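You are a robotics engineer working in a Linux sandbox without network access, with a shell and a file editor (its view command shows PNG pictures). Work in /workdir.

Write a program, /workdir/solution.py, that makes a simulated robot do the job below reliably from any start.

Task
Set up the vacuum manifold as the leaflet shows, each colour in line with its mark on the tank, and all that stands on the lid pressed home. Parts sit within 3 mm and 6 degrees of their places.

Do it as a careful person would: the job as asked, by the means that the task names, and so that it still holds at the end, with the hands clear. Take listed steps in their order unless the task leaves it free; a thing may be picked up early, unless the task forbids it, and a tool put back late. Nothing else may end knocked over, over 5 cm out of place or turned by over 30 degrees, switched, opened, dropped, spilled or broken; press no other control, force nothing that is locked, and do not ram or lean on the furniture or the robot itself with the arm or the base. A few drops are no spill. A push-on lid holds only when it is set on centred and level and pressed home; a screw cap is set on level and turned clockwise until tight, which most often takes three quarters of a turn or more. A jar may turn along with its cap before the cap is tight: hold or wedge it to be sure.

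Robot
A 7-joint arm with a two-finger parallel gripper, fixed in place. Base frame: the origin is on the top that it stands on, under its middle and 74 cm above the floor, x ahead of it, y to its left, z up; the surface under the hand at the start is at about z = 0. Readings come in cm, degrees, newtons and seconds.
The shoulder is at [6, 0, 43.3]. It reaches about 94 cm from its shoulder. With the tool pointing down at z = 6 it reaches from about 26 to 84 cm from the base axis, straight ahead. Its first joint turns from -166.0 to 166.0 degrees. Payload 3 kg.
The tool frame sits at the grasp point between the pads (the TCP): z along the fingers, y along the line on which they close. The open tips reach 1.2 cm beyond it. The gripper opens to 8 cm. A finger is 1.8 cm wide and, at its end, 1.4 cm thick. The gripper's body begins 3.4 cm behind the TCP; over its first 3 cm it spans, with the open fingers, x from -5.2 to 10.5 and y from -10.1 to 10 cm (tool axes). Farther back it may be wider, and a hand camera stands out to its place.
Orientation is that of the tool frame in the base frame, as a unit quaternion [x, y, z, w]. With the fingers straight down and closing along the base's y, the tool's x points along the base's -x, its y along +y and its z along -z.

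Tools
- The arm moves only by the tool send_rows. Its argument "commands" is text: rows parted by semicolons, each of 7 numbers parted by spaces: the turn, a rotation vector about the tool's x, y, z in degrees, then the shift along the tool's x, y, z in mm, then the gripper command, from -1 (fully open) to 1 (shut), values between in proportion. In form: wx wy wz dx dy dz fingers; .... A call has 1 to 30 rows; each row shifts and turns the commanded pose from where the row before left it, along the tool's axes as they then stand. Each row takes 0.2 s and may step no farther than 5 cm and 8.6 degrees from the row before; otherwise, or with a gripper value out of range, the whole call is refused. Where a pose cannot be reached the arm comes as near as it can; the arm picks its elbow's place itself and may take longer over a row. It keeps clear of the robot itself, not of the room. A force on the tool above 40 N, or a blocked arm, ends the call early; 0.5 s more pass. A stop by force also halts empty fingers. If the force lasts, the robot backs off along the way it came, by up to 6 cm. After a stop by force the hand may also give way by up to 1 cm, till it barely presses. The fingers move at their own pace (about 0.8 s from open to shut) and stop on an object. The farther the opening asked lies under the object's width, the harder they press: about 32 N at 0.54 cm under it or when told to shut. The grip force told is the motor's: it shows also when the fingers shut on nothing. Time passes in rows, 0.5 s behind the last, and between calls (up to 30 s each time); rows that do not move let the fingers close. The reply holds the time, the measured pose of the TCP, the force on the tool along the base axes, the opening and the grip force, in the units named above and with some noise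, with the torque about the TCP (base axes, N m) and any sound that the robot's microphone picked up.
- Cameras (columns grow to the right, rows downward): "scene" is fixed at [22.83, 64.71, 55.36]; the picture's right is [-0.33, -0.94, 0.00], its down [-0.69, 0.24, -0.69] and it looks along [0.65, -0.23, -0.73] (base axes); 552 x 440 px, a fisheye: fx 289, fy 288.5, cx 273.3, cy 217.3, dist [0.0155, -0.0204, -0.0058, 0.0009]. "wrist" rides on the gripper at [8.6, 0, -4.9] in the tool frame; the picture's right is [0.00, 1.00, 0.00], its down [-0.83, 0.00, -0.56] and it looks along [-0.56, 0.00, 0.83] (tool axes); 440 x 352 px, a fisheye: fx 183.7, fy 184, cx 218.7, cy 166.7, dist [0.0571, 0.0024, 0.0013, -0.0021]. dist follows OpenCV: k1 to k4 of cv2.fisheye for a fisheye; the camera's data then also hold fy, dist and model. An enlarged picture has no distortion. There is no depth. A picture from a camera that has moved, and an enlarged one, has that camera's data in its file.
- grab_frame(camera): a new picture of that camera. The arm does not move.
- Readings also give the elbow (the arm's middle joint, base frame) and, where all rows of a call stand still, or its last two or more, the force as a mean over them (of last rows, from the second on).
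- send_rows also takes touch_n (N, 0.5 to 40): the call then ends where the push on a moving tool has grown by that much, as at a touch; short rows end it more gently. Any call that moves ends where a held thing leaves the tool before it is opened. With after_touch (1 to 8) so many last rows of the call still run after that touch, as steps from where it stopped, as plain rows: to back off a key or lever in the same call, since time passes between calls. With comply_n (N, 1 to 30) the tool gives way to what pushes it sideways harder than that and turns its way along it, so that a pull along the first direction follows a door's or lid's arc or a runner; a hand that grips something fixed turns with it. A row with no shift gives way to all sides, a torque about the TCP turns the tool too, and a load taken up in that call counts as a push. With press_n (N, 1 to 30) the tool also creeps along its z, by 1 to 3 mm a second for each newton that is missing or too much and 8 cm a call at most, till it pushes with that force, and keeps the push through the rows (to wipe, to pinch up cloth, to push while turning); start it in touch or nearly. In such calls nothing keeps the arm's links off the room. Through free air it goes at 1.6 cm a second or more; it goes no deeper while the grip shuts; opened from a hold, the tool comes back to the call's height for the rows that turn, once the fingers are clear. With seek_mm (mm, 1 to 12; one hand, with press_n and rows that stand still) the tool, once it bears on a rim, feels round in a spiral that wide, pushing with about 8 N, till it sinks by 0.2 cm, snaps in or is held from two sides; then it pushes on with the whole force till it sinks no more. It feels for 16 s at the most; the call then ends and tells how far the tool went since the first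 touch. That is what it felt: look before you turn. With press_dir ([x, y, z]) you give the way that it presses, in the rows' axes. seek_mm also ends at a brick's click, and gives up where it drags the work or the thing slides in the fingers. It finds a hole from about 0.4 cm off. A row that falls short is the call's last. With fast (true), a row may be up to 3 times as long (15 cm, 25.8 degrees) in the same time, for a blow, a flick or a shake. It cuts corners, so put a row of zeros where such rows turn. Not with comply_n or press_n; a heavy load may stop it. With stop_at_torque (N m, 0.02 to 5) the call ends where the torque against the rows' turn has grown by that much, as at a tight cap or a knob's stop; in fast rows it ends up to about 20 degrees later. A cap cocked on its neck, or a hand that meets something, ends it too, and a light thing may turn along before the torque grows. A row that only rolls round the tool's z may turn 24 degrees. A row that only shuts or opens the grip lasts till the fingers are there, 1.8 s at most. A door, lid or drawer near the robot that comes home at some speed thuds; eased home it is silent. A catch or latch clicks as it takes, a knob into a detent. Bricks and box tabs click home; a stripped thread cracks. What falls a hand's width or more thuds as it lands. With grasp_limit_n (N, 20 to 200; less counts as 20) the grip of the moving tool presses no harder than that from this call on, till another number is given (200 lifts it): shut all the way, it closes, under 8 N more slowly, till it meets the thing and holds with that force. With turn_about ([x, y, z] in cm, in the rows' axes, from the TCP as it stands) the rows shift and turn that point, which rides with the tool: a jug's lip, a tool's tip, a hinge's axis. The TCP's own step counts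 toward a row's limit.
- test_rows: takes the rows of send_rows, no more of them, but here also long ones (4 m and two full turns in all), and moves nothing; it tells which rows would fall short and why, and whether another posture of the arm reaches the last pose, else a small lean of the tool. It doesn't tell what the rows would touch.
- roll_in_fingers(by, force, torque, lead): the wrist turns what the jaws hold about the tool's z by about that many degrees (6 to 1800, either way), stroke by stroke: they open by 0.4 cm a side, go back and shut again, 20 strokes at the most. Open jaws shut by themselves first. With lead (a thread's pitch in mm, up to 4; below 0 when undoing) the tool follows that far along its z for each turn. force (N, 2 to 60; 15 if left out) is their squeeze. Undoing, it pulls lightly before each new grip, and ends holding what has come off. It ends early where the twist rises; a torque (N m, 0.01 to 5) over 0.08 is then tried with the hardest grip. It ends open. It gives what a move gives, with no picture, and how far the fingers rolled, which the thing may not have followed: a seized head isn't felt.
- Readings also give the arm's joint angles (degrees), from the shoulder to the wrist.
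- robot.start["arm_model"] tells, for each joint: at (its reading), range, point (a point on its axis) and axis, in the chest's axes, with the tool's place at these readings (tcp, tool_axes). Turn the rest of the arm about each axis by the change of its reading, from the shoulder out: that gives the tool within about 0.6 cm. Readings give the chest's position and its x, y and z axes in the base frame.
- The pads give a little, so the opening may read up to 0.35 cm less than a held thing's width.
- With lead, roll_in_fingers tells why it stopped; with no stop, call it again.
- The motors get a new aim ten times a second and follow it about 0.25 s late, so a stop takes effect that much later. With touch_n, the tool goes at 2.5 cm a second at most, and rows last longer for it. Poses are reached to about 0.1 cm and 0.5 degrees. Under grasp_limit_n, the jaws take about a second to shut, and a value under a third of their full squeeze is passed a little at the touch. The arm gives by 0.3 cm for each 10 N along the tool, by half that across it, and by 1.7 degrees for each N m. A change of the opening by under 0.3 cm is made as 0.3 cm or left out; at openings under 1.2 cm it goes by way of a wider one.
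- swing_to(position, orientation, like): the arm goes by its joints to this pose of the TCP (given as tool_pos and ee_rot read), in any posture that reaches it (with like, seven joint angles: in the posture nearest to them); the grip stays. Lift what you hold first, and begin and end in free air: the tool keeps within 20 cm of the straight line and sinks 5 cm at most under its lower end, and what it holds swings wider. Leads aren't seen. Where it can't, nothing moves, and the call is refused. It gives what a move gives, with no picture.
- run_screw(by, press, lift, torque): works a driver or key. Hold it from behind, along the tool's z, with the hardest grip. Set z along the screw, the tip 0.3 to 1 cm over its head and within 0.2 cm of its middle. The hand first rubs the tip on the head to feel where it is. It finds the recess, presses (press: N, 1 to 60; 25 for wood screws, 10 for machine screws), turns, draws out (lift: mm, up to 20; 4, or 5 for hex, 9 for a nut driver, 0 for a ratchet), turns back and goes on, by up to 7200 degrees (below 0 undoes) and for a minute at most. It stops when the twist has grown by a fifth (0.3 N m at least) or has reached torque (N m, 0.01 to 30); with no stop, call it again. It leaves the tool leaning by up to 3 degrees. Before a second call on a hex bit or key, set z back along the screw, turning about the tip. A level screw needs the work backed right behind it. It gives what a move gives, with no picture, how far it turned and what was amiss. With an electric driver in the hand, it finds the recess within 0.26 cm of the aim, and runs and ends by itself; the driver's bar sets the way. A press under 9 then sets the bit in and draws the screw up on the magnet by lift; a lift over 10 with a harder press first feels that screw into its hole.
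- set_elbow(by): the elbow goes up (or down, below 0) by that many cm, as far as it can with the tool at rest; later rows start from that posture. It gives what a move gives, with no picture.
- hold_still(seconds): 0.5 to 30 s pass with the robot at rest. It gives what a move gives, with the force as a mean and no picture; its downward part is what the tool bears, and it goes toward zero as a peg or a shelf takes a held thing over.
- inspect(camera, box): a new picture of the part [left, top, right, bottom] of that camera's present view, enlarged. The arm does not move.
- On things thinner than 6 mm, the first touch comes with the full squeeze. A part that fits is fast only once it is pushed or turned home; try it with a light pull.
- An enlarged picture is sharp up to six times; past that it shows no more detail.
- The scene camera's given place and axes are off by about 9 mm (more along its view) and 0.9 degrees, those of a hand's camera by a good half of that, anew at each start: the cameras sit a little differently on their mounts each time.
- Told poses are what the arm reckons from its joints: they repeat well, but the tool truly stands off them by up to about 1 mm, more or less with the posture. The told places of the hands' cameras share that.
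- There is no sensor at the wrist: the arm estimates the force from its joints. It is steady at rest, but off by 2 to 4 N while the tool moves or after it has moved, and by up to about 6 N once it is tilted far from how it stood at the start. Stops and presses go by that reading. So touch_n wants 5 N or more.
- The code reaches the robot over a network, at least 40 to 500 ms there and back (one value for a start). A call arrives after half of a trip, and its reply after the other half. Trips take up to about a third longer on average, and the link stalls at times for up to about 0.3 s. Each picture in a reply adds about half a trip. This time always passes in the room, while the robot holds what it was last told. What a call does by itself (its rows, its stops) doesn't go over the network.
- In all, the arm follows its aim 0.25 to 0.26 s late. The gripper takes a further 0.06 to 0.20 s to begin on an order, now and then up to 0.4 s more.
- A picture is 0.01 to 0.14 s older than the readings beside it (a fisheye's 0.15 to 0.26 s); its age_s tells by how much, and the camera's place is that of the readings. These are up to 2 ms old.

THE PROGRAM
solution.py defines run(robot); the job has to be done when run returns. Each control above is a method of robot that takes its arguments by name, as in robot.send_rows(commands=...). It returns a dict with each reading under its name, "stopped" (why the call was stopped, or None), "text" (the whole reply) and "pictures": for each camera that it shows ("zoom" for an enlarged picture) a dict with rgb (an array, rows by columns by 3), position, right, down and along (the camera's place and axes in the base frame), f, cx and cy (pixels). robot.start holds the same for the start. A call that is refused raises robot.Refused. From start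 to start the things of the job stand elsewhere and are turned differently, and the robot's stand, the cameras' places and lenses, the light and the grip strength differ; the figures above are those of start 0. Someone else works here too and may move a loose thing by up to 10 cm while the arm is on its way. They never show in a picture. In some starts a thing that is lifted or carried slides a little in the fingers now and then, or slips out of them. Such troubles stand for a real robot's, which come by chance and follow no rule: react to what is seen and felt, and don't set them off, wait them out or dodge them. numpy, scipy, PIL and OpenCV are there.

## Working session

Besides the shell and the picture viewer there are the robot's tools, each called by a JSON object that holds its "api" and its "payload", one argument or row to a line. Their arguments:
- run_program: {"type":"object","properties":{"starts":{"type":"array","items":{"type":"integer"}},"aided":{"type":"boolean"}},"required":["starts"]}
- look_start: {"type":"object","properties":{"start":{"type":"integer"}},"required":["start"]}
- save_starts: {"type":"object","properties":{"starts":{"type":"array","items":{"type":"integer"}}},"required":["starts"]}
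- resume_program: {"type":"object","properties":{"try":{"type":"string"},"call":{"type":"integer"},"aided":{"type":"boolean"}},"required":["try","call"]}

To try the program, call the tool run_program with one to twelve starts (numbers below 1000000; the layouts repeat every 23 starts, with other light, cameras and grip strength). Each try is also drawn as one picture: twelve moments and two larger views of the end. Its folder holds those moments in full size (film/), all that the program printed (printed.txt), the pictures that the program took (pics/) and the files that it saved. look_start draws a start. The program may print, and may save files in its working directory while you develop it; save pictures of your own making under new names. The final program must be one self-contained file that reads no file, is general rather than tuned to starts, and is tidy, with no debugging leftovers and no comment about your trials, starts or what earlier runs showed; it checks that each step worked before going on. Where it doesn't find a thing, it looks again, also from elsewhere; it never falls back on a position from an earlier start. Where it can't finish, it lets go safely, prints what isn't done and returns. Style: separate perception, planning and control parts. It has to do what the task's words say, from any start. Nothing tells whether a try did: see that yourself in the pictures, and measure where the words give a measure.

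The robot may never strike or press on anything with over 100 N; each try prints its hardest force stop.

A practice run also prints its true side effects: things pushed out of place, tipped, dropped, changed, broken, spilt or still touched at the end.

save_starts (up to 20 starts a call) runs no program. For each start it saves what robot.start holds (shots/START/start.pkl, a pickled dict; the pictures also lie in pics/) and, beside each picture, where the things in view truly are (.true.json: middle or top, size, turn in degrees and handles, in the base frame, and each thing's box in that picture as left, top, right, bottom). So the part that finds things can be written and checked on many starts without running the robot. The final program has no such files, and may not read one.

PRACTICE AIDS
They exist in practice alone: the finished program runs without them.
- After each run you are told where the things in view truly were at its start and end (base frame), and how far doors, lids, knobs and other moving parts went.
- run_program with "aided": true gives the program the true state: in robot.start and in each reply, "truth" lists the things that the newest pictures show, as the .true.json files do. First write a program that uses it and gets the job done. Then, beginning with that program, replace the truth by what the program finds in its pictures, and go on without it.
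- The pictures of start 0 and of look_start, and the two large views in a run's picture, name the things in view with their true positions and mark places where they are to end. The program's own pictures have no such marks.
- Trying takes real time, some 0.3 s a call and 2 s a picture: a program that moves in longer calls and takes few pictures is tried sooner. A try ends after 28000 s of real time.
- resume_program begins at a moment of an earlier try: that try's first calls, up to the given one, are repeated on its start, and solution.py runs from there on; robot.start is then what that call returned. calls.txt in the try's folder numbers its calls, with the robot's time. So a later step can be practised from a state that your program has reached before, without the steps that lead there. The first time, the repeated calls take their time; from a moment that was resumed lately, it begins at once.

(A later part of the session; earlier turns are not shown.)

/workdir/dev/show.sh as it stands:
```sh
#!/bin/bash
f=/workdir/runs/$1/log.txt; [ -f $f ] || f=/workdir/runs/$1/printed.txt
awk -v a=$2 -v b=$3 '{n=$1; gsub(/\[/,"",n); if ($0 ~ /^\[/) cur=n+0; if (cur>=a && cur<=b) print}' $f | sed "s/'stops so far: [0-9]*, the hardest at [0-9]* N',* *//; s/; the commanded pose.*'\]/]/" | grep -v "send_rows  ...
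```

{"api": "run_program", "payload": {
  "starts": [1,2,4,9,18,21],
  "aided": true
}}

```text
start 1: the program ran to its end; ended at 1120 s after 477 calls; force stops 0; side effects: none; picture: runs/035_start1/film.png
truly, at the start (base frame, cm): manifold tank middle [35.3, -40.5, 4.3], turned 132.0 degrees; vial carrier middle [57.8, -62.8, 3.2], turned 132.0 degrees; manifold lid middle [8.7, -24.1, 1.9], turned 139.0 degrees; red vial middle [54.3, -40.8, 3.3], turned 120.0 degrees; yellow vial middle [59.2, -49.5, 3.3], turned 120.0 degrees; green vial middle [51.8, -36.5, 3.3], turned 120.0 degrees; blue vial middle [56.8, -45.2, 3.3], turned 120.0 degrees; red tap middle [61.8, -42.3, 2.9], turned 120.0 degrees; red cartridge middle [32.7, -17.5, 4.3], turned 124.0 degrees; yellow tap middle [56.9, -33.6, 2.9], turned 120.0 degrees; yellow cartridge middle [38.3, -25.8, 4.3], turned 124.0 degrees; green tap middle [64.3, -46.7, 2.9], turned 120.0 degrees; green cartridge middle [35.5, -21.6, 4.3], turned 124.0 degrees; blue tap middle [59.3, -38.0, 2.9], turned 120.0 degrees; blue cartridge middle [41.1, -29.9, 4.3], turned 124.0 degrees; black stopper middle [45.7, -26.8, 2.3], turned 124.0 degrees
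truly, at the end (base frame, cm): manifold tank middle [35.3, -40.5, 4.3], turned 132.0 degrees; manifold lid middle [36.1, -41.4, 9.9], turned 133.0 degrees; red vial middle [54.2, -40.9, 3.3], turned 120.0 degrees; yellow vial middle [59.2, -49.5, 3.3], turned 120.0 degrees; green vial middle [51.7, -36.5, 3.3], turned 120.0 degrees; blue vial middle [56.7, -45.2, 3.3], turned 120.0 degrees; red tap middle [61.8, -42.3, 2.9], turned 131.0 degrees; red cartridge middle [32.7, -17.5, 4.3], turned 124.0 degrees; yellow tap middle [56.7, -33.5, 2.9], turned 121.0 degrees; yellow cartridge middle [38.3, -25.8, 4.3], turned 124.0 degrees; green tap middle [64.2, -46.6, 2.9], turned 120.0 degrees; green cartridge middle [35.5, -21.6, 4.3], turned 124.0 degrees; blue tap middle [31.7, -36.2, 11.7], turned 133.0 degrees; blue cartridge middle [41.1, -29.9, 4.3], turned 124.0 degrees; black stopper middle [42.8, -48.8, 11.1], turned 91.0 degrees; black stopper middle [42.8, -22.7, 2.3], turned 124.0 degrees
snaps 2 events 38

start 2: the program ran to its end; ended at 1026 s after 449 calls; force stops 0; side effects: none; picture: runs/035_start2/film.png
truly, at the start (base frame, cm): manifold tank middle [51.0, -13.7, 4.3], turned 180.0 degrees; vial carrier middle [78.5, -14.5, 3.2], turned 154.0 degrees; manifold lid middle [19.6, -18.5, 1.9], turned 175.0 degrees; red vial middle [68.2, -1.6, 3.3], turned -171.0 degrees; yellow vial middle [78.1, 0.0, 3.3], turned -171.0 degrees; green vial middle [63.3, -2.4, 3.3], turned -171.0 degrees; blue vial middle [73.2, -0.8, 3.3], turned -171.0 degrees; red tap middle [72.2, 4.9, 2.9], turned -171.0 degrees; red cartridge middle [26.4, 1.1, 4.3], turned 163.0 degrees; yellow tap middle [62.4, 3.3, 2.9], turned -171.0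 degrees; yellow cartridge middle [36.0, -1.8, 4.3], turned 163.0 degrees; green tap middle [77.2, 5.7, 2.9], turned -171.0 degrees; green cartridge middle [31.2, -0.4, 4.3], turned 163.0 degrees; blue tap middle [67.3, 4.1, 2.9], turned -171.0 degrees; blue cartridge middle [40.8, -3.2, 4.3], turned 163.0 degrees; black stopper middle [42.4, 2.1, 2.3], turned 163.0 degrees
truly, at the end (base frame, cm): manifold tank middle [51.0, -13.7, 4.3], turned 180.0 degrees; vial carrier middle [52.1, -13.7, 4.4], turned -180.0 degrees; manifold lid middle [52.0, -13.8, 9.9], turned 180.0 degrees; red vial middle [68.2, -1.6, 3.3], turned -171.0 degrees; yellow vial middle [78.1, 0.0, 3.3], turned -171.0 degrees; green vial middle [63.3, -2.4, 3.3], turned -171.0 degrees; blue vial middle [73.2, -0.8, 3.3], turned -171.0 degrees; red tap middle [58.8, -13.5, 11.7], turned 180.0 degrees; red cartridge middle [38.9, -1.2, 2.6], turned 153.0 degrees; yellow tap middle [62.4, 3.3, 2.9], turned -171.0 degrees; yellow cartridge middle [36.0, -1.8, 4.3], turned 164.0 degrees; green tap middle [77.2, 5.7, 2.9], turned -171.0 degrees; green cartridge middle [31.2, -0.4, 4.3], turned 164.0 degrees; blue tap middle [45.2, -13.4, 11.8], turned -180.0 degrees; blue cartridge middle [40.8, -3.2, 4.3], turned 164.0 degrees; black stopper middle [42.4, 2.1, 2.3], turned 163.0 degrees
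snaps 2 events 45

start 4: the program ran to its end; ended at 904 s after 388 calls; force stops 0; side effects: none; picture: runs/035_start4/film.png
truly, at the start (base frame, cm): manifold tank middle [50.1, 25.1, 4.3], turned -130.0 degrees; vial carrier middle [70.1, 46.1, 3.2], turned -135.0 degrees; manifold lid middle [30.2, 0.6, 1.9], turned -138.0 degrees; red vial middle [51.4, 49.0, 3.3], turned -161.0 degrees; yellow vial middle [60.8, 52.3, 3.3], turned -161.0 degrees; green vial middle [46.7, 47.4, 3.3], turned -161.0 degrees; blue vial middle [56.1, 50.7, 3.3], turned -161.0 degrees; red tap middle [54.2, 56.2, 2.9], turned -161.0 degrees; red cartridge middle [23.6, 16.5, 4.3], turned -130.0 degrees; yellow tap middle [44.8, 52.9, 2.9], turned -161.0 degrees; yellow cartridge middle [30.0, 24.2, 4.3], turned -130.0 degrees; green tap middle [58.9, 57.8, 2.9], turned -161.0 degrees; green cartridge middle [26.8, 20.3, 4.3], turned -130.0 degrees; blue tap middle [49.5, 54.5, 2.9], turned -161.0 degrees; blue cartridge middle [33.3, 28.0, 4.3], turned -130.0 degrees; black stopper middle [29.0, 31.5, 2.3], turned -130.0 degrees
truly, at the end (base frame, cm): manifold tank middle [50.1, 25.1, 4.3], turned -130.0 degrees; vial carrier middle [50.8, 25.9, 4.4], turned -130.0 degrees; manifold lid middle [50.7, 25.8, 9.9], turned -129.0 degrees; yellow vial middle [60.8, 52.3, 3.3], turned -161.0 degrees; green vial middle [46.7, 47.4, 3.3], turned -161.0 degrees; blue vial middle [56.1, 50.7, 3.3], turned -161.0 degrees; red tap middle [54.8, 31.3, 11.7], turned -129.0 degrees; red cartridge middle [29.4, 22.8, 2.7], turned -145.0 degrees; yellow tap middle [44.8, 52.9, 2.9], turned -161.0 degrees; yellow cartridge middle [29.2, 27.4, 2.6], turned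 -167.0 degrees; green tap middle [58.9, 57.8, 2.9], turned -161.0 degrees; green cartridge middle [26.8, 20.3, 4.3], turned -130.0 degrees; blue tap middle [49.5, 54.5, 2.9], turned -161.0 degrees; blue cartridge middle [33.3, 28.0, 4.3], turned -130.0 degrees; black stopper middle [29.0, 31.5, 2.3], turned -130.0 degrees; black stopper middle [44.3, 18.1, 11.1], turned 1.0 degrees
snaps 2 events 44

start 9: the program ran to its end; ended at 713 s after 332 calls; force stops 1, the hardest at 40 N; side effects: none; picture: runs/035_start9/film.png
truly, at the start (base frame, cm): manifold tank middle [51.8, -6.4, 4.3], turned -173.0 degrees; vial carrier middle [82.0, -6.2, 3.2], turned 159.0 degrees; manifold lid middle [22.7, -12.4, 1.9], turned 166.0 degrees; red vial middle [67.5, 10.2, 3.3], turned -176.0 degrees; yellow vial middle [77.4, 11.0, 3.3], turned -176.0 degrees; green vial middle [62.5, 9.9, 3.3], turned -176.0 degrees; blue vial middle [72.5, 10.6, 3.3], turned -176.0 degrees; red tap middle [72.0, 16.4, 2.9], turned -176.0 degrees; red cartridge middle [30.0, 10.0, 4.3], turned 161.0 degrees; yellow tap middle [62.1, 15.6, 2.9], turned -176.0 degrees; yellow cartridge middle [39.4, 6.7, 4.3], turned 161.0 degrees; green tap middle [77.0, 16.7, 2.9], turned -176.0 degrees; green cartridge middle [34.7, 8.4, 4.3], turned 161.0 degrees; blue tap middle [67.0, 16.0, 2.9], turned -176.0 degrees; blue cartridge middle [44.1, 5.1, 4.3], turned 161.0 degrees; black stopper middle [46.0, 10.2, 2.3], turned 161.0 degrees
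truly, at the end (base frame, cm): manifold tank middle [51.8, -6.4, 4.3], turned -173.0 degrees; vial carrier middle [53.0, -6.2, 4.4], turned -173.0 degrees; manifold lid middle [53.0, -6.4, 9.9], turned -173.0 degrees; red vial middle [67.5, 10.2, 3.3], turned -176.0 degrees; green vial middle [62.5, 9.9, 3.3], turned -176.0 degrees; blue vial middle [72.5, 10.6, 3.3], turned -176.0 degrees; red tap middle [72.0, 16.4, 2.9], turned -176.0 degrees; red cartridge middle [30.0, 10.0, 4.3], turned 161.0 degrees; yellow tap middle [62.1, 15.6, 2.9], turned -176.0 degrees; yellow cartridge middle [39.4, 6.7, 4.3], turned 161.0 degrees; green tap middle [77.0, 16.7, 2.9], turned -176.0 degrees; green cartridge middle [34.7, 8.4, 4.3], turned 161.0 degrees; blue tap middle [46.3, -6.9, 11.7], turned -174.0 degrees; blue cartridge middle [44.1, 5.1, 4.3], turned 161.0 degrees; black stopper middle [63.0, -5.2, 11.1], turned -146.0 degrees; black stopper middle [41.2, 11.9, 2.3], turned 161.0 degrees
snaps 2 events 34

start 18: the program ran to its end; ended at 949 s after 407 calls; force stops 0; side effects: none; picture: runs/035_start18/film.png
truly, at the start (base frame, cm): manifold tank middle [39.9, -37.3, 4.3], turned 130.0 degrees; vial carrier middle [63.2, -58.0, 3.2], turned 133.0 degrees; manifold lid middle [17.0, -21.2, 1.9], turned 133.0 degrees; red vial middle [58.5, -33.7, 3.3], turned 143.0 degrees; yellow vial middle [66.5, -39.7, 3.3], turned 143.0 degrees; green vial middle [54.5, -30.7, 3.3], turned 143.0 degrees; blue vial middle [62.5, -36.7, 3.3], turned 143.0 degrees; red tap middle [66.0, -32.1, 2.9], turned 143.0 degrees; red cartridge middle [38.8, -8.5, 4.3], turned 104.0 degrees; yellow tap middle [58.0, -26.1, 2.9], turned 143.0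 degrees; yellow cartridge middle [41.1, -18.2, 4.3], turned 104.0 degrees; green tap middle [70.0, -35.1, 2.9], turned 143.0 degrees; green cartridge middle [40.0, -13.3, 4.3], turned 104.0 degrees; blue tap middle [62.0, -29.1, 2.9], turned 143.0 degrees; blue cartridge middle [42.3, -23.1, 4.3], turned 104.0 degrees; black stopper middle [47.7, -21.8, 2.3], turned 104.0 degrees
truly, at the end (base frame, cm): manifold tank middle [39.9, -37.3, 4.3], turned 130.0 degrees; vial carrier middle [40.7, -38.2, 4.4], turned 130.0 degrees; manifold lid middle [40.5, -38.1, 9.9], turned 130.0 degrees; red vial middle [58.5, -33.7, 3.3], turned 143.0 degrees; yellow vial middle [66.5, -39.7, 3.3], turned 143.0 degrees; green vial middle [54.6, -30.7, 3.3], turned 143.0 degrees; red tap middle [45.1, -43.1, 11.7], turned 127.0 degrees; red cartridge middle [44.9, -43.3, 16.1], turned 104.0 degrees; yellow tap middle [58.0, -26.1, 2.9], turned 143.0 degrees; yellow cartridge middle [41.1, -18.2, 4.3], turned 104.0 degrees; green tap middle [70.0, -35.1, 2.9], turned 143.0 degrees; green cartridge middle [40.0, -13.3, 4.3], turned 104.0 degrees; blue tap middle [62.0, -29.1, 2.9], turned 143.0 degrees; blue cartridge middle [42.3, -23.0, 4.3], turned 104.0 degrees; black stopper middle [49.8, -33.5, 1.3], turned 127.0 degrees; black stopper middle [46.5, -16.9, 2.3], turned 104.0 degrees
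snaps 2 events 18

start 21: the program ran to its end; ended at 1081 s after 514 calls; force stops 0; side effects: none; picture: runs/035_start21/film.png
truly, at the start (base frame, cm): manifold tank middle [43.8, 32.4, 4.3], turned -143.0 degrees; vial carrier middle [63.4, 51.5, 3.2], turned -142.0 degrees; manifold lid middle [26.5, 7.5, 1.9], turned -115.0 degrees; red vial middle [44.9, 56.3, 3.3], turned -161.0 degrees; yellow vial middle [54.4, 59.5, 3.3], turned -161.0 degrees; green vial middle [40.2, 54.6, 3.3], turned -161.0 degrees; blue vial middle [49.7, 57.9, 3.3], turned -161.0 degrees; red tap middle [47.8, 63.4, 2.9], turned -161.0 degrees; red cartridge middle [13.3, 28.8, 4.3], turned -157.0 degrees; yellow tap middle [38.3, 60.1, 2.9], turned -161.0 degrees; yellow cartridge middle [22.5, 32.7, 4.3], turned -157.0 degrees; green tap middle [52.5, 65.0, 2.9], turned -161.0 degrees; green cartridge middle [17.9, 30.8, 4.3], turned -157.0 degrees; blue tap middle [43.1, 61.7, 2.9], turned -161.0 degrees; blue cartridge middle [27.1, 34.7, 4.3], turned -157.0 degrees; black stopper middle [25.0, 39.7, 2.3], turned -157.0 degrees
truly, at the end (base frame, cm): manifold tank middle [43.8, 32.4, 4.3], turned -143.0 degrees; vial carrier middle [44.5, 33.0, 4.4], turned -143.0 degrees; manifold lid middle [44.7, 33.0, 9.9], turned -143.0 degrees; yellow vial middle [54.4, 59.5, 3.3], turned -161.0 degrees; green vial middle [40.2, 54.6, 3.3], turned -161.0 degrees; blue vial middle [49.7, 57.9, 3.3], turned -161.0 degrees; red tap middle [48.3, 39.0, 10.6], turned 43.0 degrees; red cartridge middle [13.3, 28.8, 4.3], turned -157.0 degrees; yellow tap middle [47.4, 35.4, 11.7], turned -144.0 degrees; yellow cartridge middle [31.2, 47.9, 0.8],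 turned 64.0 degrees; green tap middle [52.5, 65.0, 2.9], turned -161.0 degrees; green cartridge middle [17.9, 30.8, 4.3], turned -157.0 degrees; blue tap middle [43.1, 61.7, 2.9], turned -161.0 degrees; blue cartridge middle [27.8, 27.4, 0.8], turned -27.0 degrees; black stopper middle [25.0, 39.7, 2.3], turned -157.0 degrees; black stopper middle [20.4, 37.8, 2.3], turned -157.0 degrees
snaps 1 events 52
```

```bash
cd /workdir; for d in runs/035*; do echo == $d; grep -v "slid\|not right\|slipped out" $d/events.txt | cut -c1-170 | head -70; done
```

```text
== runs/035_start1
68 heard: thud [-49.7, 19.2, 9.8, 145.3, -11.6, 16.0, -18.7]
70 SLIP stopper at [ 42.78 -26.08  14.18]
87   FOUND stopper [ 42.07 -24.65   2.44] went [0.4  2.87] tilt 90 calls 11 err (array([ 0.03, -0.05,  0.06]), 90)
87   RELAY stopper phi 60 lean -15 op 4.0 to [ 55. -60.]
111   FOUND stopper [ 55.07 -60.15   0.69] went [ 0.96 -0.73] tilt 88 calls 15 err (array([-0.07, -0.05, -0.09]), 90)
111   RELAY stopper phi 0 lean 0 op 2.5 to [ 54.15 -60.  ]
136   FOUND stopper [ 55.1  -60.06   0.64] went [0.01 0.01] tilt 89 calls 14 err (array([-0.1 , -0.04, -0.04]), 90)
143   PUT toppled stopper into lid lean 60
155 RECOVERED stopper
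165 heard: thud [-41.1, 24.8, 1.4, 113.9, -1.1, 41.6, 21.0]
167 SLIP yellow tap at [ 54.16 -36.37  23.48]
172    TRUE seated yellow tap [2.31 0.75 1.  ] yaw -5.8 tilt 178/0.0
191   FOUND yellow tap [ 59.41 -32.63   2.94] went [6.29 6.19] tilt 171 calls 19 err (array([-0.31,  0.03, -1.04]), 178)
191   RELAY yellow tap phi 15 lean 30 op 4.7 to [ 57.05 -54.82]
223   FOUND yellow tap [ 56.83 -55.97   0.63] went [ 0.22 -0.66] tilt 90 calls 21 err (array([-0.13, -0.63,  0.07]), 90)
223   RELAY yellow tap phi 30 lean 0 op 4.3 to [ 55. -56.]
256   FOUND yellow tap [ 54.3  -55.66   0.63] went [-0.19 -0.78] tilt 90 calls 21 err (array([ 0.2 , -0.54,  0.07]), 90)
256   RELAY yellow tap phi 0 lean 0 op 2.5 to [ 53.5 -60. ]
295   FOUND yellow tap [ 55.15 -59.76   0.64] went [ 0.15 -0.04] tilt 90 calls 28 err (array([-0.05, -0.64,  0.06]), 90)
302   PUT toppled yellow tap into vial tray lean 60
320 GAVE UP yellow tap call cap [([56.6, -33.5, 25.3], 0, 121.0)]
339 SLIP blue tap at [ 58.4  -40.52  23.13]
362   FOUND blue tap [ 55.42 -37.05   2.44] went [-1.25  1.05] tilt 90 calls 18 err (array([-0.02, -0.05,  0.06]), 90)
362   RELAY blue tap phi 0 lean 0 op 4.3 to [ 55.78 -55.55]
387   FOUND blue tap [ 55.   -56.03   0.65] went [ 0.2  -0.27] tilt 90 calls 14 err (array([-0.1 , -0.07,  0.05]), 90)
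387   RELAY blue tap phi 0 lean 0 op 2.5 to [ 53.5 -60. ]
413   FOUND blue tap [ 54.99 -59.65   0.63] went [ 0.01 -0.02] tilt 90 calls 14 err (array([-0.09, -0.05,  0.07]), 90)
420   PUT toppled blue tap into vial tray lean 60
443    TRUE held blue tap [-0.21 -0.12  0.08] yaw -12.5 tilt 1/0.3
446    TRUE held blue tap [-0.19 -0.08  0.16] yaw -12.5 tilt 1/0.1
455 twist blue tap 12.9
475 RECOVERED blue tap
== runs/035_start18
49 heard: thud [-43.2, 35.8, 11.3, 95.5, -8.8, 50.0, 8.7]
51 SLIP blue vial at [ 63.71 -37.4   23.83]
58    TRUE seated blue vial [ 1.21  1.52 -1.33] yaw 0.8 tilt 0/0.0
103   FOUND blue vial [ 64.56 -37.09   4.71] went [1.84 0.53] tilt 1 calls 45 err (array([-0.06, -0.01, -0.01]), 0)
123 RECOVERED blue vial
151 heard: thud [-39.7, 19.6, 0.3, 127.5, 0.2, 32.7, -8.4]
153 SLIP stopper at [ 49.92 -33.48  20.85]
306 GAVE UP stopper call cap [([49.8, -33.5, 1.3], 0, 127.0)]
349 SLIP red cartridge at [38.55 -6.33 17.56]
367   FOUND red cartridge [34.82 -1.06  0.84] went [-2.31  7.46] tilt 89 calls 12 err (array([-0.02, -0.04, -0.04]), 89)
373   PUT toppled red cartridge into cartridge tray lean 90
404 RECOVERED red cartridge
== runs/035_start2
70 SLIP stopper at [42.16  2.48 12.72]
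90   FOUND stopper [43.53  4.85  1.41] went [2.86 3.7 ] tilt 133 calls 14 err None
90   RELAY stopper phi 0 lean 0 op 2.4 to [ 79.   -11.38]
116   FOUND stopper [ 79.19 -12.73   0.68] went [ 0.17 -0.72] tilt 88 calls 13 err None
116   RELAY stopper phi 0 lean 0 op 2.5 to [ 79. -12.]
142   FOUND stopper [ 79.   -12.08   0.68] went [-0.03  0.02] tilt 87 calls 13 err None
149   PUT toppled stopper into lid lean 45
161 RECOVERED stopper
201 SLIP blue tap at [59.95 -3.24 13.67]
212   FOUND blue tap [54.66 -0.78  0.64] went [-3.72  3.68] tilt 89 calls 11 err (array([-0.56,  0.38,  0.06]), 90)
212   RELAY blue tap phi -15 lean 0 op 5.0 to [ 77.5 -12. ]
245   FOUND blue tap [ 79.23 -11.89   0.64] went [0.39 0.32] tilt 90 calls 23 err (array([-0.03, -0.51,  0.06]), 90)
250 stopped in row 11: the arm was blocked (hand on something outside) [-19.6, 64.6, 7.8, 91.0, -20.4, -4.5, 3.1]
250 Trying again, because the blue tap is not where it was.
265   FOUND blue tap [ 74.62 -19.46   0.65] went [-4.61 -7.58] tilt 90 calls 15 err (array([-0.52, -0.24,  0.05]), 90)
271 Trying again, because the blue tap is not where it was.
286   FOUND blue tap [ 74.63 -19.5    0.64] went [ 0.01 -0.04] tilt 90 calls 15 err (array([-0.53, -0.2 ,  0.06]), 90)
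294   PUT toppled blue tap into vial tray lean 70
308 sought tap True [ 0.04 -0.19  0.01]
321    TRUE held blue tap [-0.01 -0.6   0.06] yaw -165.6 tilt 0/0.2
324    TRUE held blue tap [ 0.09 -0.52  0.02] yaw -166.0 tilt 0/0.3
333 twist blue tap 164.4
357 GAVE UP blue tap call cap [([45.2, -13.4, 11.8], 0, -180.0)]
367 heard: thud [9.4, -7.8, -19.9, 164.9, -0.7, 30.2, 17.5]
369 SLIP red cartridge at [37.37 -4.5  20.66]
382   FOUND red cartridge [38.97 -1.04  2.62] went [0.78 3.94] tilt 89 calls 13 err (array([ 0.03,  0.04, -0.02]), 89)
388   PUT toppled red cartridge into cartridge tray lean 75
393 Trying again, because the cartridge tray is not where it was.
397   PUT toppled red cartridge into cartridge tray lean 75
400 Trying again, because the cartridge tray is not where it was.
404   PUT toppled red cartridge into cartridge tray lean 75
407 Trying again, because the cartridge tray is not where it was.
411   PUT toppled red cartridge into cartridge tray lean 75
414 Trying again, because the cartridge tray is not where it was.
418   PUT toppled red cartridge into cartridge tray lean 75
421 Trying again, because the cartridge tray is not where it was.
425   PUT toppled red cartridge into cartridge tray lean 75
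428 Trying again, because the cartridge tray is not where it was.
432   PUT toppled red cartridge into cartridge tray lean 75
435 Trying again, because the cartridge tray is not where it was.
435 GAVE UP red cartridge the red cartridge could not be put in its place [([26.3, -6.8, 25.8], 0, -159.0)]
== runs/035_start21
29    TRUE held carrier [ 0.02 -0.01  0.61] yaw 0.4 tilt 0/0.3
47 heard: thud [36.8, 27.3, 10.3, 110.9, -7.1, 42.3, 32.7]
49 SLIP red vial at [47.04 46.51 23.2 ]
108   FOUND red vial [46.44 46.84  2.91] went [-2.49  1.51] tilt 1 calls 47 err (array([ 0.06,  0.06, -0.01]), 0)
126 RECOVERED red vial
155 heard: thud [48.4, 46.3, 8.1, 92.0, -8.4, 42.2, 41.5]
157 SLIP red tap at [46.66 59.38 14.6 ]
164    TRUE seated red tap [2.29 1.11 1.03] yaw -1.8 tilt 178/0.0
188   FOUND red tap [47.22 65.83  1.86] went [2.11 8.65] tilt 6 calls 24 err (array([ 0.08, -0.03,  0.04]), 178)
201    TRUE held red tap [ 0.14 -0.   -0.06] yaw -175.9 tilt 173/0.4
201    TRUE held-after red tap [ 0.21 -0.   -1.11] yaw -175.9 tilt 173/0.4
204    TRUE held red tap [ 0.21 -0.03 -1.15] yaw -175.5 tilt 172/0.0
219 sought tap False [-0.32  0.18  1.16]
220 Trying again, because the red tap did not go in.
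225    TRUE held red tap [ 0.18 -0.01 -1.07] yaw 175.1 tilt 176/0.2
225    TRUE held-after red tap [ 0.15 -0.01 -0.9 ] yaw 175.1 tilt 176/0.4
228    TRUE held red tap [ 0.13  0.01 -0.89] yaw 175.0 tilt 176/0.3
236 Trying again, because the red tap is not where it was.
241    TRUE seated red tap [ 2.46 -0.18  1.18] yaw -173.7 tilt 111/0.0
308 GAVE UP red tap call cap [([48.3, 39.2, 10.6], 111, 43.0)]
349 SLIP yellow cartridge at [22.69 32.3  14.05]
356    TRUE seated yellow cartridge [-0.91 -1.39  1.71] yaw 0.2 tilt 90/0.0
368   FOUND yellow cartridge [22.47 30.99  2.61] went [-0.76 -1.06] tilt 90 calls 12 err (array([ 0.03,  0.01, -0.01]), 90)
368   RELAY yellow cartridge phi 15 lean -15 op 3.4 to [25.51 17.45]
374 heard: thud [55.0, -20.2, 1.4, 169.0, 29.6, 30.0, 83.0]
374 stopped in row 11: the held thing left the tool [55.0, -20.2, 1.4, 169.0, 29.6, 30.0, 83.0]
399   FOUND yellow cartridge [25.23 29.38  1.8 ] went [ 4.07 -0.64] tilt 64 calls 19 err (array([-0.03,  0.02, -0.1 ]), 64)
399   RELAY yellow cartridge phi -15 lean 0 op 3.4 to [31. 48.]
423   FOUND yellow cartridge [30.55 48.34  0.82] went [-0.08  0.94] tilt 89 calls 12 err (array([ 0.05,  0.06, -0.02]), 89)
428   PUT toppled yellow cartridge into cartridge tray lean 40
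447 sought cartridge True [0.89 0.51 0.23]
449 Trying again, because the arm fell short of its aim.
456 Trying again, because the yellow cartridge is not where it was.
475   FOUND yellow cartridge [24.16 34.49  2.63] went [1.65 1.82] tilt 89 calls 12 err (array([ 0.04,  0.01, -0.03]), 89)
475   RELAY yellow cartridge phi -30 lean 15 op 4.5 to [31. 48.]
499   FOUND yellow cartridge [30.9  47.89  0.84] went [0.68 1.32] tilt 89 calls 12 err (array([-0.  ,  0.01,  0.06]), 88)
504   PUT toppled yellow cartridge into cartridge tray lean 40
504 GAVE UP yellow cartridge call cap [([31.0, 48.0, 26.0], 89, 65.0)]
== runs/035_start4
50 heard: thud [48.4, 38.5, -2.4, 103.3, 2.8, 38.2, 24.9]
52 SLIP red vial at [50.23 48.65 16.18]
59    TRUE seated red vial [ 1.78 -0.79 -1.38] yaw 0.7 tilt 0/0.0
82   FOUND red vial [49.51 49.67  4.71] went [-1.54  2.58] tilt 1 calls 23 err (array([-0.01, -0.07, -0.01]), 0)
102 RECOVERED red vial
131 heard: thud [48.7, 1.7, 1.6, 163.4, 0.4, 14.6, -75.3]
133 SLIP stopper at [27.86 28.51 17.97]
153   FOUND stopper [27.92 27.78  2.44] went [-0.99  0.16] tilt 90 calls 14 err None
153   RELAY stopper phi 15 lean 0 op 3.1 to [39. 36.]
176   FOUND stopper [38.97 36.    0.64] went [-0.42  0.1 ] tilt 89 calls 11 err (array([ 0.03, -0.1 , -0.04]), 90)
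182   PUT toppled stopper into lid lean 45
192 RECOVERED stopper
231 heard: thud [56.1, 4.6, -14.0, 159.8, 6.2, 23.8, 4.5]
233 SLIP red cartridge at [31.1  20.96 16.66]
254   FOUND red cartridge [29.43 22.82  2.67] went [-2.73 -0.31] tilt 88 calls 13 err (array([-0.03, -0.02,  0.03]), 88)
254   RELAY red cartridge phi 15 lean -15 op 3.4 to [40.45 38.51]
259 Trying again, because the red cartridge is not where it was.
279   FOUND red cartridge [29.39 22.81  2.7 ] went [-0.04 -0.01] tilt 88 calls 12 err (array([ 0.01, -0.01,  0.  ]), 88)
279   RELAY red cartridge phi 15 lean -15 op 3.4 to [40.45 38.51]
284 Trying again, because the red cartridge is not where it was.
304   FOUND red cartridge [29.4  22.82  2.67] went [0.01 0.01] tilt 88 calls 12 err (array([-0.  , -0.02,  0.03]), 88)
304   RELAY red cartridge phi 15 lean -15 op 3.4 to [40.45 38.51]
309 Trying again, because the red cartridge is not where it was.
329   FOUND red cartridge [29.41 22.83  2.7 ] went [0.   0.01] tilt 88 calls 12 err (array([-0.01, -0.03,  0.  ]), 88)
329   RELAY red cartridge phi 15 lean -15 op 3.4 to [40.45 38.51]
334 Trying again, because the red cartridge is not where it was.
354   FOUND red cartridge [29.42 22.83  2.7 ] went [0.01 0.  ] tilt 88 calls 12 err (array([-0.02, -0.03, -0.  ]), 88)
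354   RELAY red cartridge phi 15 lean -15 op 3.4 to [40.45 38.51]
359 Trying again, because the red cartridge is not where it was.
379   FOUND red cartridge [29.4  22.82  2.69] went [-0.02 -0.01] tilt 88 calls 12 err (array([ 0.  , -0.02,  0.01]), 88)
379   RELAY red cartridge phi 15 lean -15 op 3.4 to [40.45 38.51]
384 Trying again, because the red cartridge is not where it was.
384 GAVE UP red cartridge call cap [([29.4, 22.8, 2.7], 88, -145.0)]
== runs/035_start9
25 Trying again, because the carrier is not where it was.
45 stopped in row 7: the held thing left the tool [5.9, 64.0, -21.9, 60.0, 22.4, 52.1, 4.5]
78 heard: thud [3.6, 41.5, 4.9, 85.6, -4.1, 53.5, 5.7]
80 SLIP yellow vial at [78.62 10.51 23.22]
87    TRUE seated yellow vial [-0.17  1.88 -1.36] yaw 0.8 tilt 0/0.0
101   FOUND yellow vial [79.3  10.96  4.7 ] went [2.52 1.64] tilt 0 calls 14 err (array([ 0.  ,  0.04, -0.  ]), 0)
121 RECOVERED yellow vial
129 stopped in row 8: the held thing left the tool [-14.6, 30.2, -20.2, 167.2, -44.4, -6.9, -161.2]
140 stopped in row 1: the force on the tool passed its limit at 40 N (the  [-11.9, 40.4, -23.8, 165.7, -42.3, -16.3, -161.1]
140 Trying again, because the arm was stopped in row 1: the force on the tool passed its limit at 40 N (the readings are from after the stop).
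179 heard: thud [8.7, 20.6, -1.1, 136.8, 1.0, 22.8, -19.1]
181 SLIP stopper at [54.38  6.54 16.  ]
197   FOUND stopper [52.03  7.83  0.64] went [-3.37  1.45] tilt 89 calls 11 err (array([-0.03,  0.07,  0.06]), 90)
197   RELAY stopper phi 0 lean 0 op 2.5 to [79.  0.]
221   FOUND stopper [78.87 -0.03  0.66] went [-0.08 -0.14] tilt 89 calls 14 err (array([ 0.03,  0.03, -0.06]), 90)
228   PUT toppled stopper into lid lean 45
240 RECOVERED stopper
252 heard: thud [9.6, 28.4, -1.3, 125.4, 0.8, 26.0, 3.6]
254 SLIP blue tap at [61.61  7.77 14.73]
270   FOUND blue tap [62.11  7.27  3.68] went [ 1.17 -0.95] tilt 3 calls 11 err (array([-0.01,  0.73,  0.02]), 5)
283    TRUE held blue tap [ 0.7  -0.21  0.29] yaw -173.4 tilt 7/0.3
283    TRUE held-after blue tap [ 0.75 -0.21 -0.05] yaw -173.3 tilt 7/1.3
286    TRUE held blue tap [ 0.79 -0.17 -0.09] yaw -173.4 tilt 6/0.4
294 twist blue tap 160.5
330 RECOVERED blue tap
```

```bash
cd /workdir; dev/show.sh 035_start2 245 272 230 | grep -v "fit fit_fallen" | head -30; echo; dev/show.sh 035_start2 382 400 200 | grep -v "fit fit_fallen" | head -30; echo; dev/show.sh 035_start4 254 262 230 | grep -v "fit fit_fallen" | head; echo; dev/show.sh 035_start21 428 456 230 | grep -v "fit fit_fallen" | head -40; cat dev/v3.py
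```

```text
[245 559] EVENT   FOUND blue tap [ 79.23 -11.89   0.64] went [0.39 0.32] tilt 90 calls 23 err (array([-0.03, -0.51,  0.06]), 90)
[245 559] GRASP blue tap [72.76 -9.63  1.74 -9.19 29.51] ways 14 14
[247 569] SWING [18.9, 29.8, -29.9, 106.4, 19.1, 48.5, 69.8] [-7.9, 26.3, -0.4, 106.6, 0.1, 47.0, 82.0] [-0.04 -0.01  0.02] None
[250 578]       ~  ['the wrist leant on something, up to 44 N', 'hardest press of base, trunk or arm so far: 43 N', 'stopped in row 11: the arm was blocked (hand on something outside)'] [78.18, -12.26, 4.72] F [-0.5, -0.4, 0.8] op
[250 578] EVENT stopped in row 11: the arm was blocked (hand on something outside) [-19.6, 64.6, 7.8, 91.0, -20.4, -4.5, 3.1]
[250 578] PRINT Trying again, because the blue tap is not where it was.
[251 580]       ~  ['the wrist leant on something, up to 11 N', 'hardest press of base, trunk or arm so far: 43 N'] [69.05, -10.78, 26.93] F [-0.8, 0.7, 1.7] op 2.4
[252 582] SWING [-32.4, 23.9, 20.0, 127.0, -16.7, 1.3, 1.1] [-6.6, 22.3, 0.9, 124.9, 36.0, 3.8, -40.9] [ 0.05 -0.02  0.  ] None
[253 586]       ~  ['hardest press of base, trunk or arm so far: 43 N'] [71.04, -10.57, 40.0] F [-1.8, -1.0, -0.6] op 2.4
[259 591]       ~  ['hardest press of base, trunk or arm so far: 43 N'] [69.12, -10.28, 39.93] F [-0.2, -0.2, -0.1] op 2.4
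[260 593] SWING [5.9, 33.2, -21.1, 75.4, 9.9, 93.3, -5.7] [-8.9, 31.8, -0.5, 75.2, 0.2, 93.0, 0.1] [-0.03  0.04  0.  ] None
[261 596]       ~  ['hardest press of base, trunk or arm so far: 43 N'] [72.8, -19.86, 26.96] F [-1.0, -1.2, -0.1] op 2.4
[263 598]       ~  ['hardest press of base, trunk or arm so far: 43 N'] [67.38, -18.14, 26.95] F [-1.5, -0.6, 0.4] op 2.4
[264 603]       ~  ['hardest press of base, trunk or arm so far: 43 N'] [75.41, -19.25, 26.98] F [-1.8, -0.5, 0.5] op 2.4
[265 603] EVENT   FOUND blue tap [ 74.62 -19.46   0.65] went [-4.61 -7.58] tilt 90 calls 15 err (array([-0.52, -0.24,  0.05]), 90)
[265 603] GRASP blue tap [ 70.07 -15.14   1.72  44.57  24.76] ways 14 14
[266 611]       ~  ['hardest press of base, trunk or arm so far: 43 N'] [67.72, -17.16, 26.96] F [-0.7, -0.2, 2.2] op 2.4
[267 613] SWING [-40.4, 29.6, 27.2, 106.0, -17.5, 48.5, -174.6] [-16.3, 26.6, 0.8, 106.4, -0.6, 47.2, -185.3] [-0.01 -0.02  0.02] None
[268 620]       ~  ['hardest press of base, trunk or arm so far: 43 N'] [70.68, -17.51, 26.95] F [-3.2, -0.6, -0.9] op 2.4
[269 622]       ~  ['hardest press of base, trunk or arm so far: 43 N'] [73.66, -18.39, 7.82] F [-1.0, -0.3, 1.0] op 2.4
[271 626]       ~  ['hardest press of base, trunk or arm so far: 43 N', 'stopped in row 14: TOUCH'] [73.62, -18.26, 3.06] F [1.0, -1.6, 1.6] op 2.4
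[271 626] PRINT Trying again, because the blue tap is not where it was.
[272 628]       ~  ['hardest press of base, trunk or arm so far: 43 N'] [67.6, -16.58, 26.95] F [-0.9, 0.1, 0.4] op 2.4

[382 831] EVENT   FOUND red cartridge [38.97 -1.04  2.62] went [0.78 3.94] tilt 89 calls 13 err (array([ 0.03,  0.04, -0.02]), 89)
[382 831] GRASP red cartridge [ 33.48  -0.14   3.42 117.46  14.17] ways 19 19
[383 840]       ~  ['hardest press of base, trunk or arm so far: 43 N'] [46.02, -1.95, 27.02] F [-1.5, -1.1, 0.0] op 2.8
[384 846]       ~  ['hardest press of base, trunk or arm so far: 43 N'] [39.33, 1.34, 10.59] F [-0.7, -0.6, 1.0] op 2.8
[386 850]       ~  ['hardest press of base, trunk or arm so far: 43 N'] [39.51, -0.03, 3.44] F [-1.2, -0.9, 2.4] op 2.8
[387 852]       ~  ['hardest press of base, trunk or arm so far: 43 N'] [39.51, -0.03, 3.45] F [-1.1, -0.9, 2.4] op 1.43
[388 856]       ~  ['hardest press of base, trunk or arm so far: 43 N'] [39.35, 3.04, 27.05] F [-1.0, -1.1, 0.0] op 1.43
[388 856] EVENT   PUT toppled red cartridge into cartridge tray lean 75
[389 857]       ~  ['hardest press of base, trunk or arm so far: 43 N'] [45.91, 3.51, 27.0] F [-0.4, -1.7, 0.8] op 1.43
[390 864]       ~  ['hardest press of base, trunk or arm so far: 43 N'] [45.86, -3.51, 27.03] F [-1.2, -0.5, 0.1] op 1.43
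[391 871]       ~  ['hardest press of base, trunk or arm so far: 43 N'] [44.59, -10.42, 27.04] F [-1.7, -1.8, 1.4] op 1.43
[392 876]       ~  ['hardest press of base, trunk or arm so far: 43 N'] [26.24, -7.46, 27.02] F [-2.0, -2.2, 1.0] op 1.43
[393 876]    fit locate cartridge tray sup 0.00 n 0 [-0.18 -0.1   0.01 -0.   -0.    0.29]
[393 876] PRINT Trying again, because the cartridge tray is not where it was.
[394 879]       ~  ['hardest press of base, trunk or arm so far: 43 N'] [43.5, -13.82, 27.01] F [-5.2, -0.3, 3.3] op 1.43
[395 883]       ~  ['hardest press of base, trunk or arm so far: 43 N'] [51.88, 2.42, 40.11] F [-3.3, -1.4, -0.8] op 1.43
[397 883]    fit candidates cartridge tray sup 0.89 n 68 [-0.07 -0.14  0.1  -0.    0.    0.1 ]
[397 883] EVENT   PUT toppled red cartridge into cartridge tray lean 75
[398 886] SWING [-20.9, -1.6, 23.7, 122.2, 0.4, 79.1, -0.3] [-20.9, -1.6, 23.7, 122.2, 0.4, 79.1, -0.3] [0. 0. 0.] None
[399 891]       ~  ['hardest press of base, trunk or arm so far: 43 N'] [26.22, -7.51, 27.02] F [-2.4, -2.1, 1.5] op 1.43
[400 891]    fit locate cartridge tray sup 0.00 n 0 [-0.16 -0.15  0.   -0.   -0.    0.32]
[400 891] PRINT Trying again, because the cartridge tray is not where it was.

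[254 550] EVENT   FOUND red cartridge [29.43 22.82  2.67] went [-2.73 -0.31] tilt 88 calls 13 err (array([-0.03, -0.02,  0.03]), 88)
[254 550] EVENT   RELAY red cartridge phi 15 lean -15 op 3.4 to [40.45 38.51]
[256 567] SWING [66.6, -8.7, -23.8, 155.8, -6.8, 32.3, -166.5] [43.7, -8.1, 0.1, 155.9, -0.2, 32.2, -171.3] [-0.   -0.01  0.01] None
[259 576]       ~  ['stopped in row 19: TOUCH'] [27.86, 25.26, 4.8] F [-1.3, -0.1, 0.7] op 3.4
[259 576] PRINT Trying again, because the red cartridge is not where it was.
[261 580] SWING [32.9, -7.6, 22.7, 154.4, -20.5, 35.5, -70.1] [50.1, -7.2, 4.9, 154.4, -24.5, 36.1, -67.3] [-0.03 -0.   -0.03] None

[428 884] EVENT   PUT toppled yellow cartridge into cartridge tray lean 40
[430 889]    fit locate cartridge tray sup 0.73 n 297 [-0.09  0.02  0.04  0.    0.   -0.24]
[432 891]    fit locate cartridge tray sup 0.75 n 484 [ 0.03 -0.02 -0.01  0.    0.    0.11]
[432 891]    lower cartridge home [23.35 33.    7.19]
[434 894]       ~  ['stopped in row 6: TOUCH'] [23.41, 33.11, 7.96] F [0.8, 3.6, 1.8] op 1.74
[437 898]       ~  ['stopped in row 6: TOUCH'] [23.15, 32.93, 7.93] F [1.5, 1.9, 1.4] op 1.75
[440 902]       ~  ['stopped in row 6: TOUCH'] [23.54, 33.05, 7.89] F [1.1, 3.2, 2.6] op 1.75
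[443 906]       ~  ['stopped in row 8: TOUCH'] [23.12, 32.94, 7.78] F [1.1, 1.5, -0.1] op 1.75
[446 910]       ~  ['stopped in row 8: TOUCH'] [23.93, 33.32, 7.64] F [0.7, 2.0, 1.4] op 1.74
[447 912]       ~ 17 [] [24.24, 33.51, 7.42] F [5.4, 4.2, 15.1] op 1.74
[447 912]    LOWERED cartridge True [0.89 0.51 0.23] [5.4, 4.2, 15.1]
[447 912] EVENT sought cartridge True [0.89 0.51 0.23]
[449 916] PRINT Trying again, because the arm fell short of its aim.
[449 916] GRASP yellow cartridge [36.65 63.13  6.49 40.33  0.  ] ways 11 11
[453 926]    fit locate cartridge tray sup 0.65 n 285 [ 0.05 -0.03  0.03  0.   -0.    0.15]
[456 932] PRINT Trying again, because the yellow cartridge is not where it was.
import sys; A=sys.argv[1:]; sys.argv=sys.argv[:1]
exec(open('/workdir/dev/view.py').read().split("if __name__")[0])
ims=[];lab=[]
for spec in A[0].split():
    run,calls=spec.split(':'); L=load(run)
    for c in calls.split(','):
      for i,l in enumerate(L):
        if l['tag'].startswith(c.replace('_',' ')+' ') or l['tag']==c.replace('_',' '):
            ims.append(draw(*unpack(l),l['pose'],l['pose0'],gain=float(A[3]) if len(A)>3 else 1)); lab.append('%s %d %s %.2f'%(run[4:],i,l['tag'],l['sup']))
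mont(ims,int(A[1]),int(A[2]),labels=lab)
```

```bash
cd /workdir; python3 dev/v3.py "035_start2:393 035_start21:430,432 035_start1:304,306" 3 420 1; ls v/a.png
```

```text
v/a.png
```

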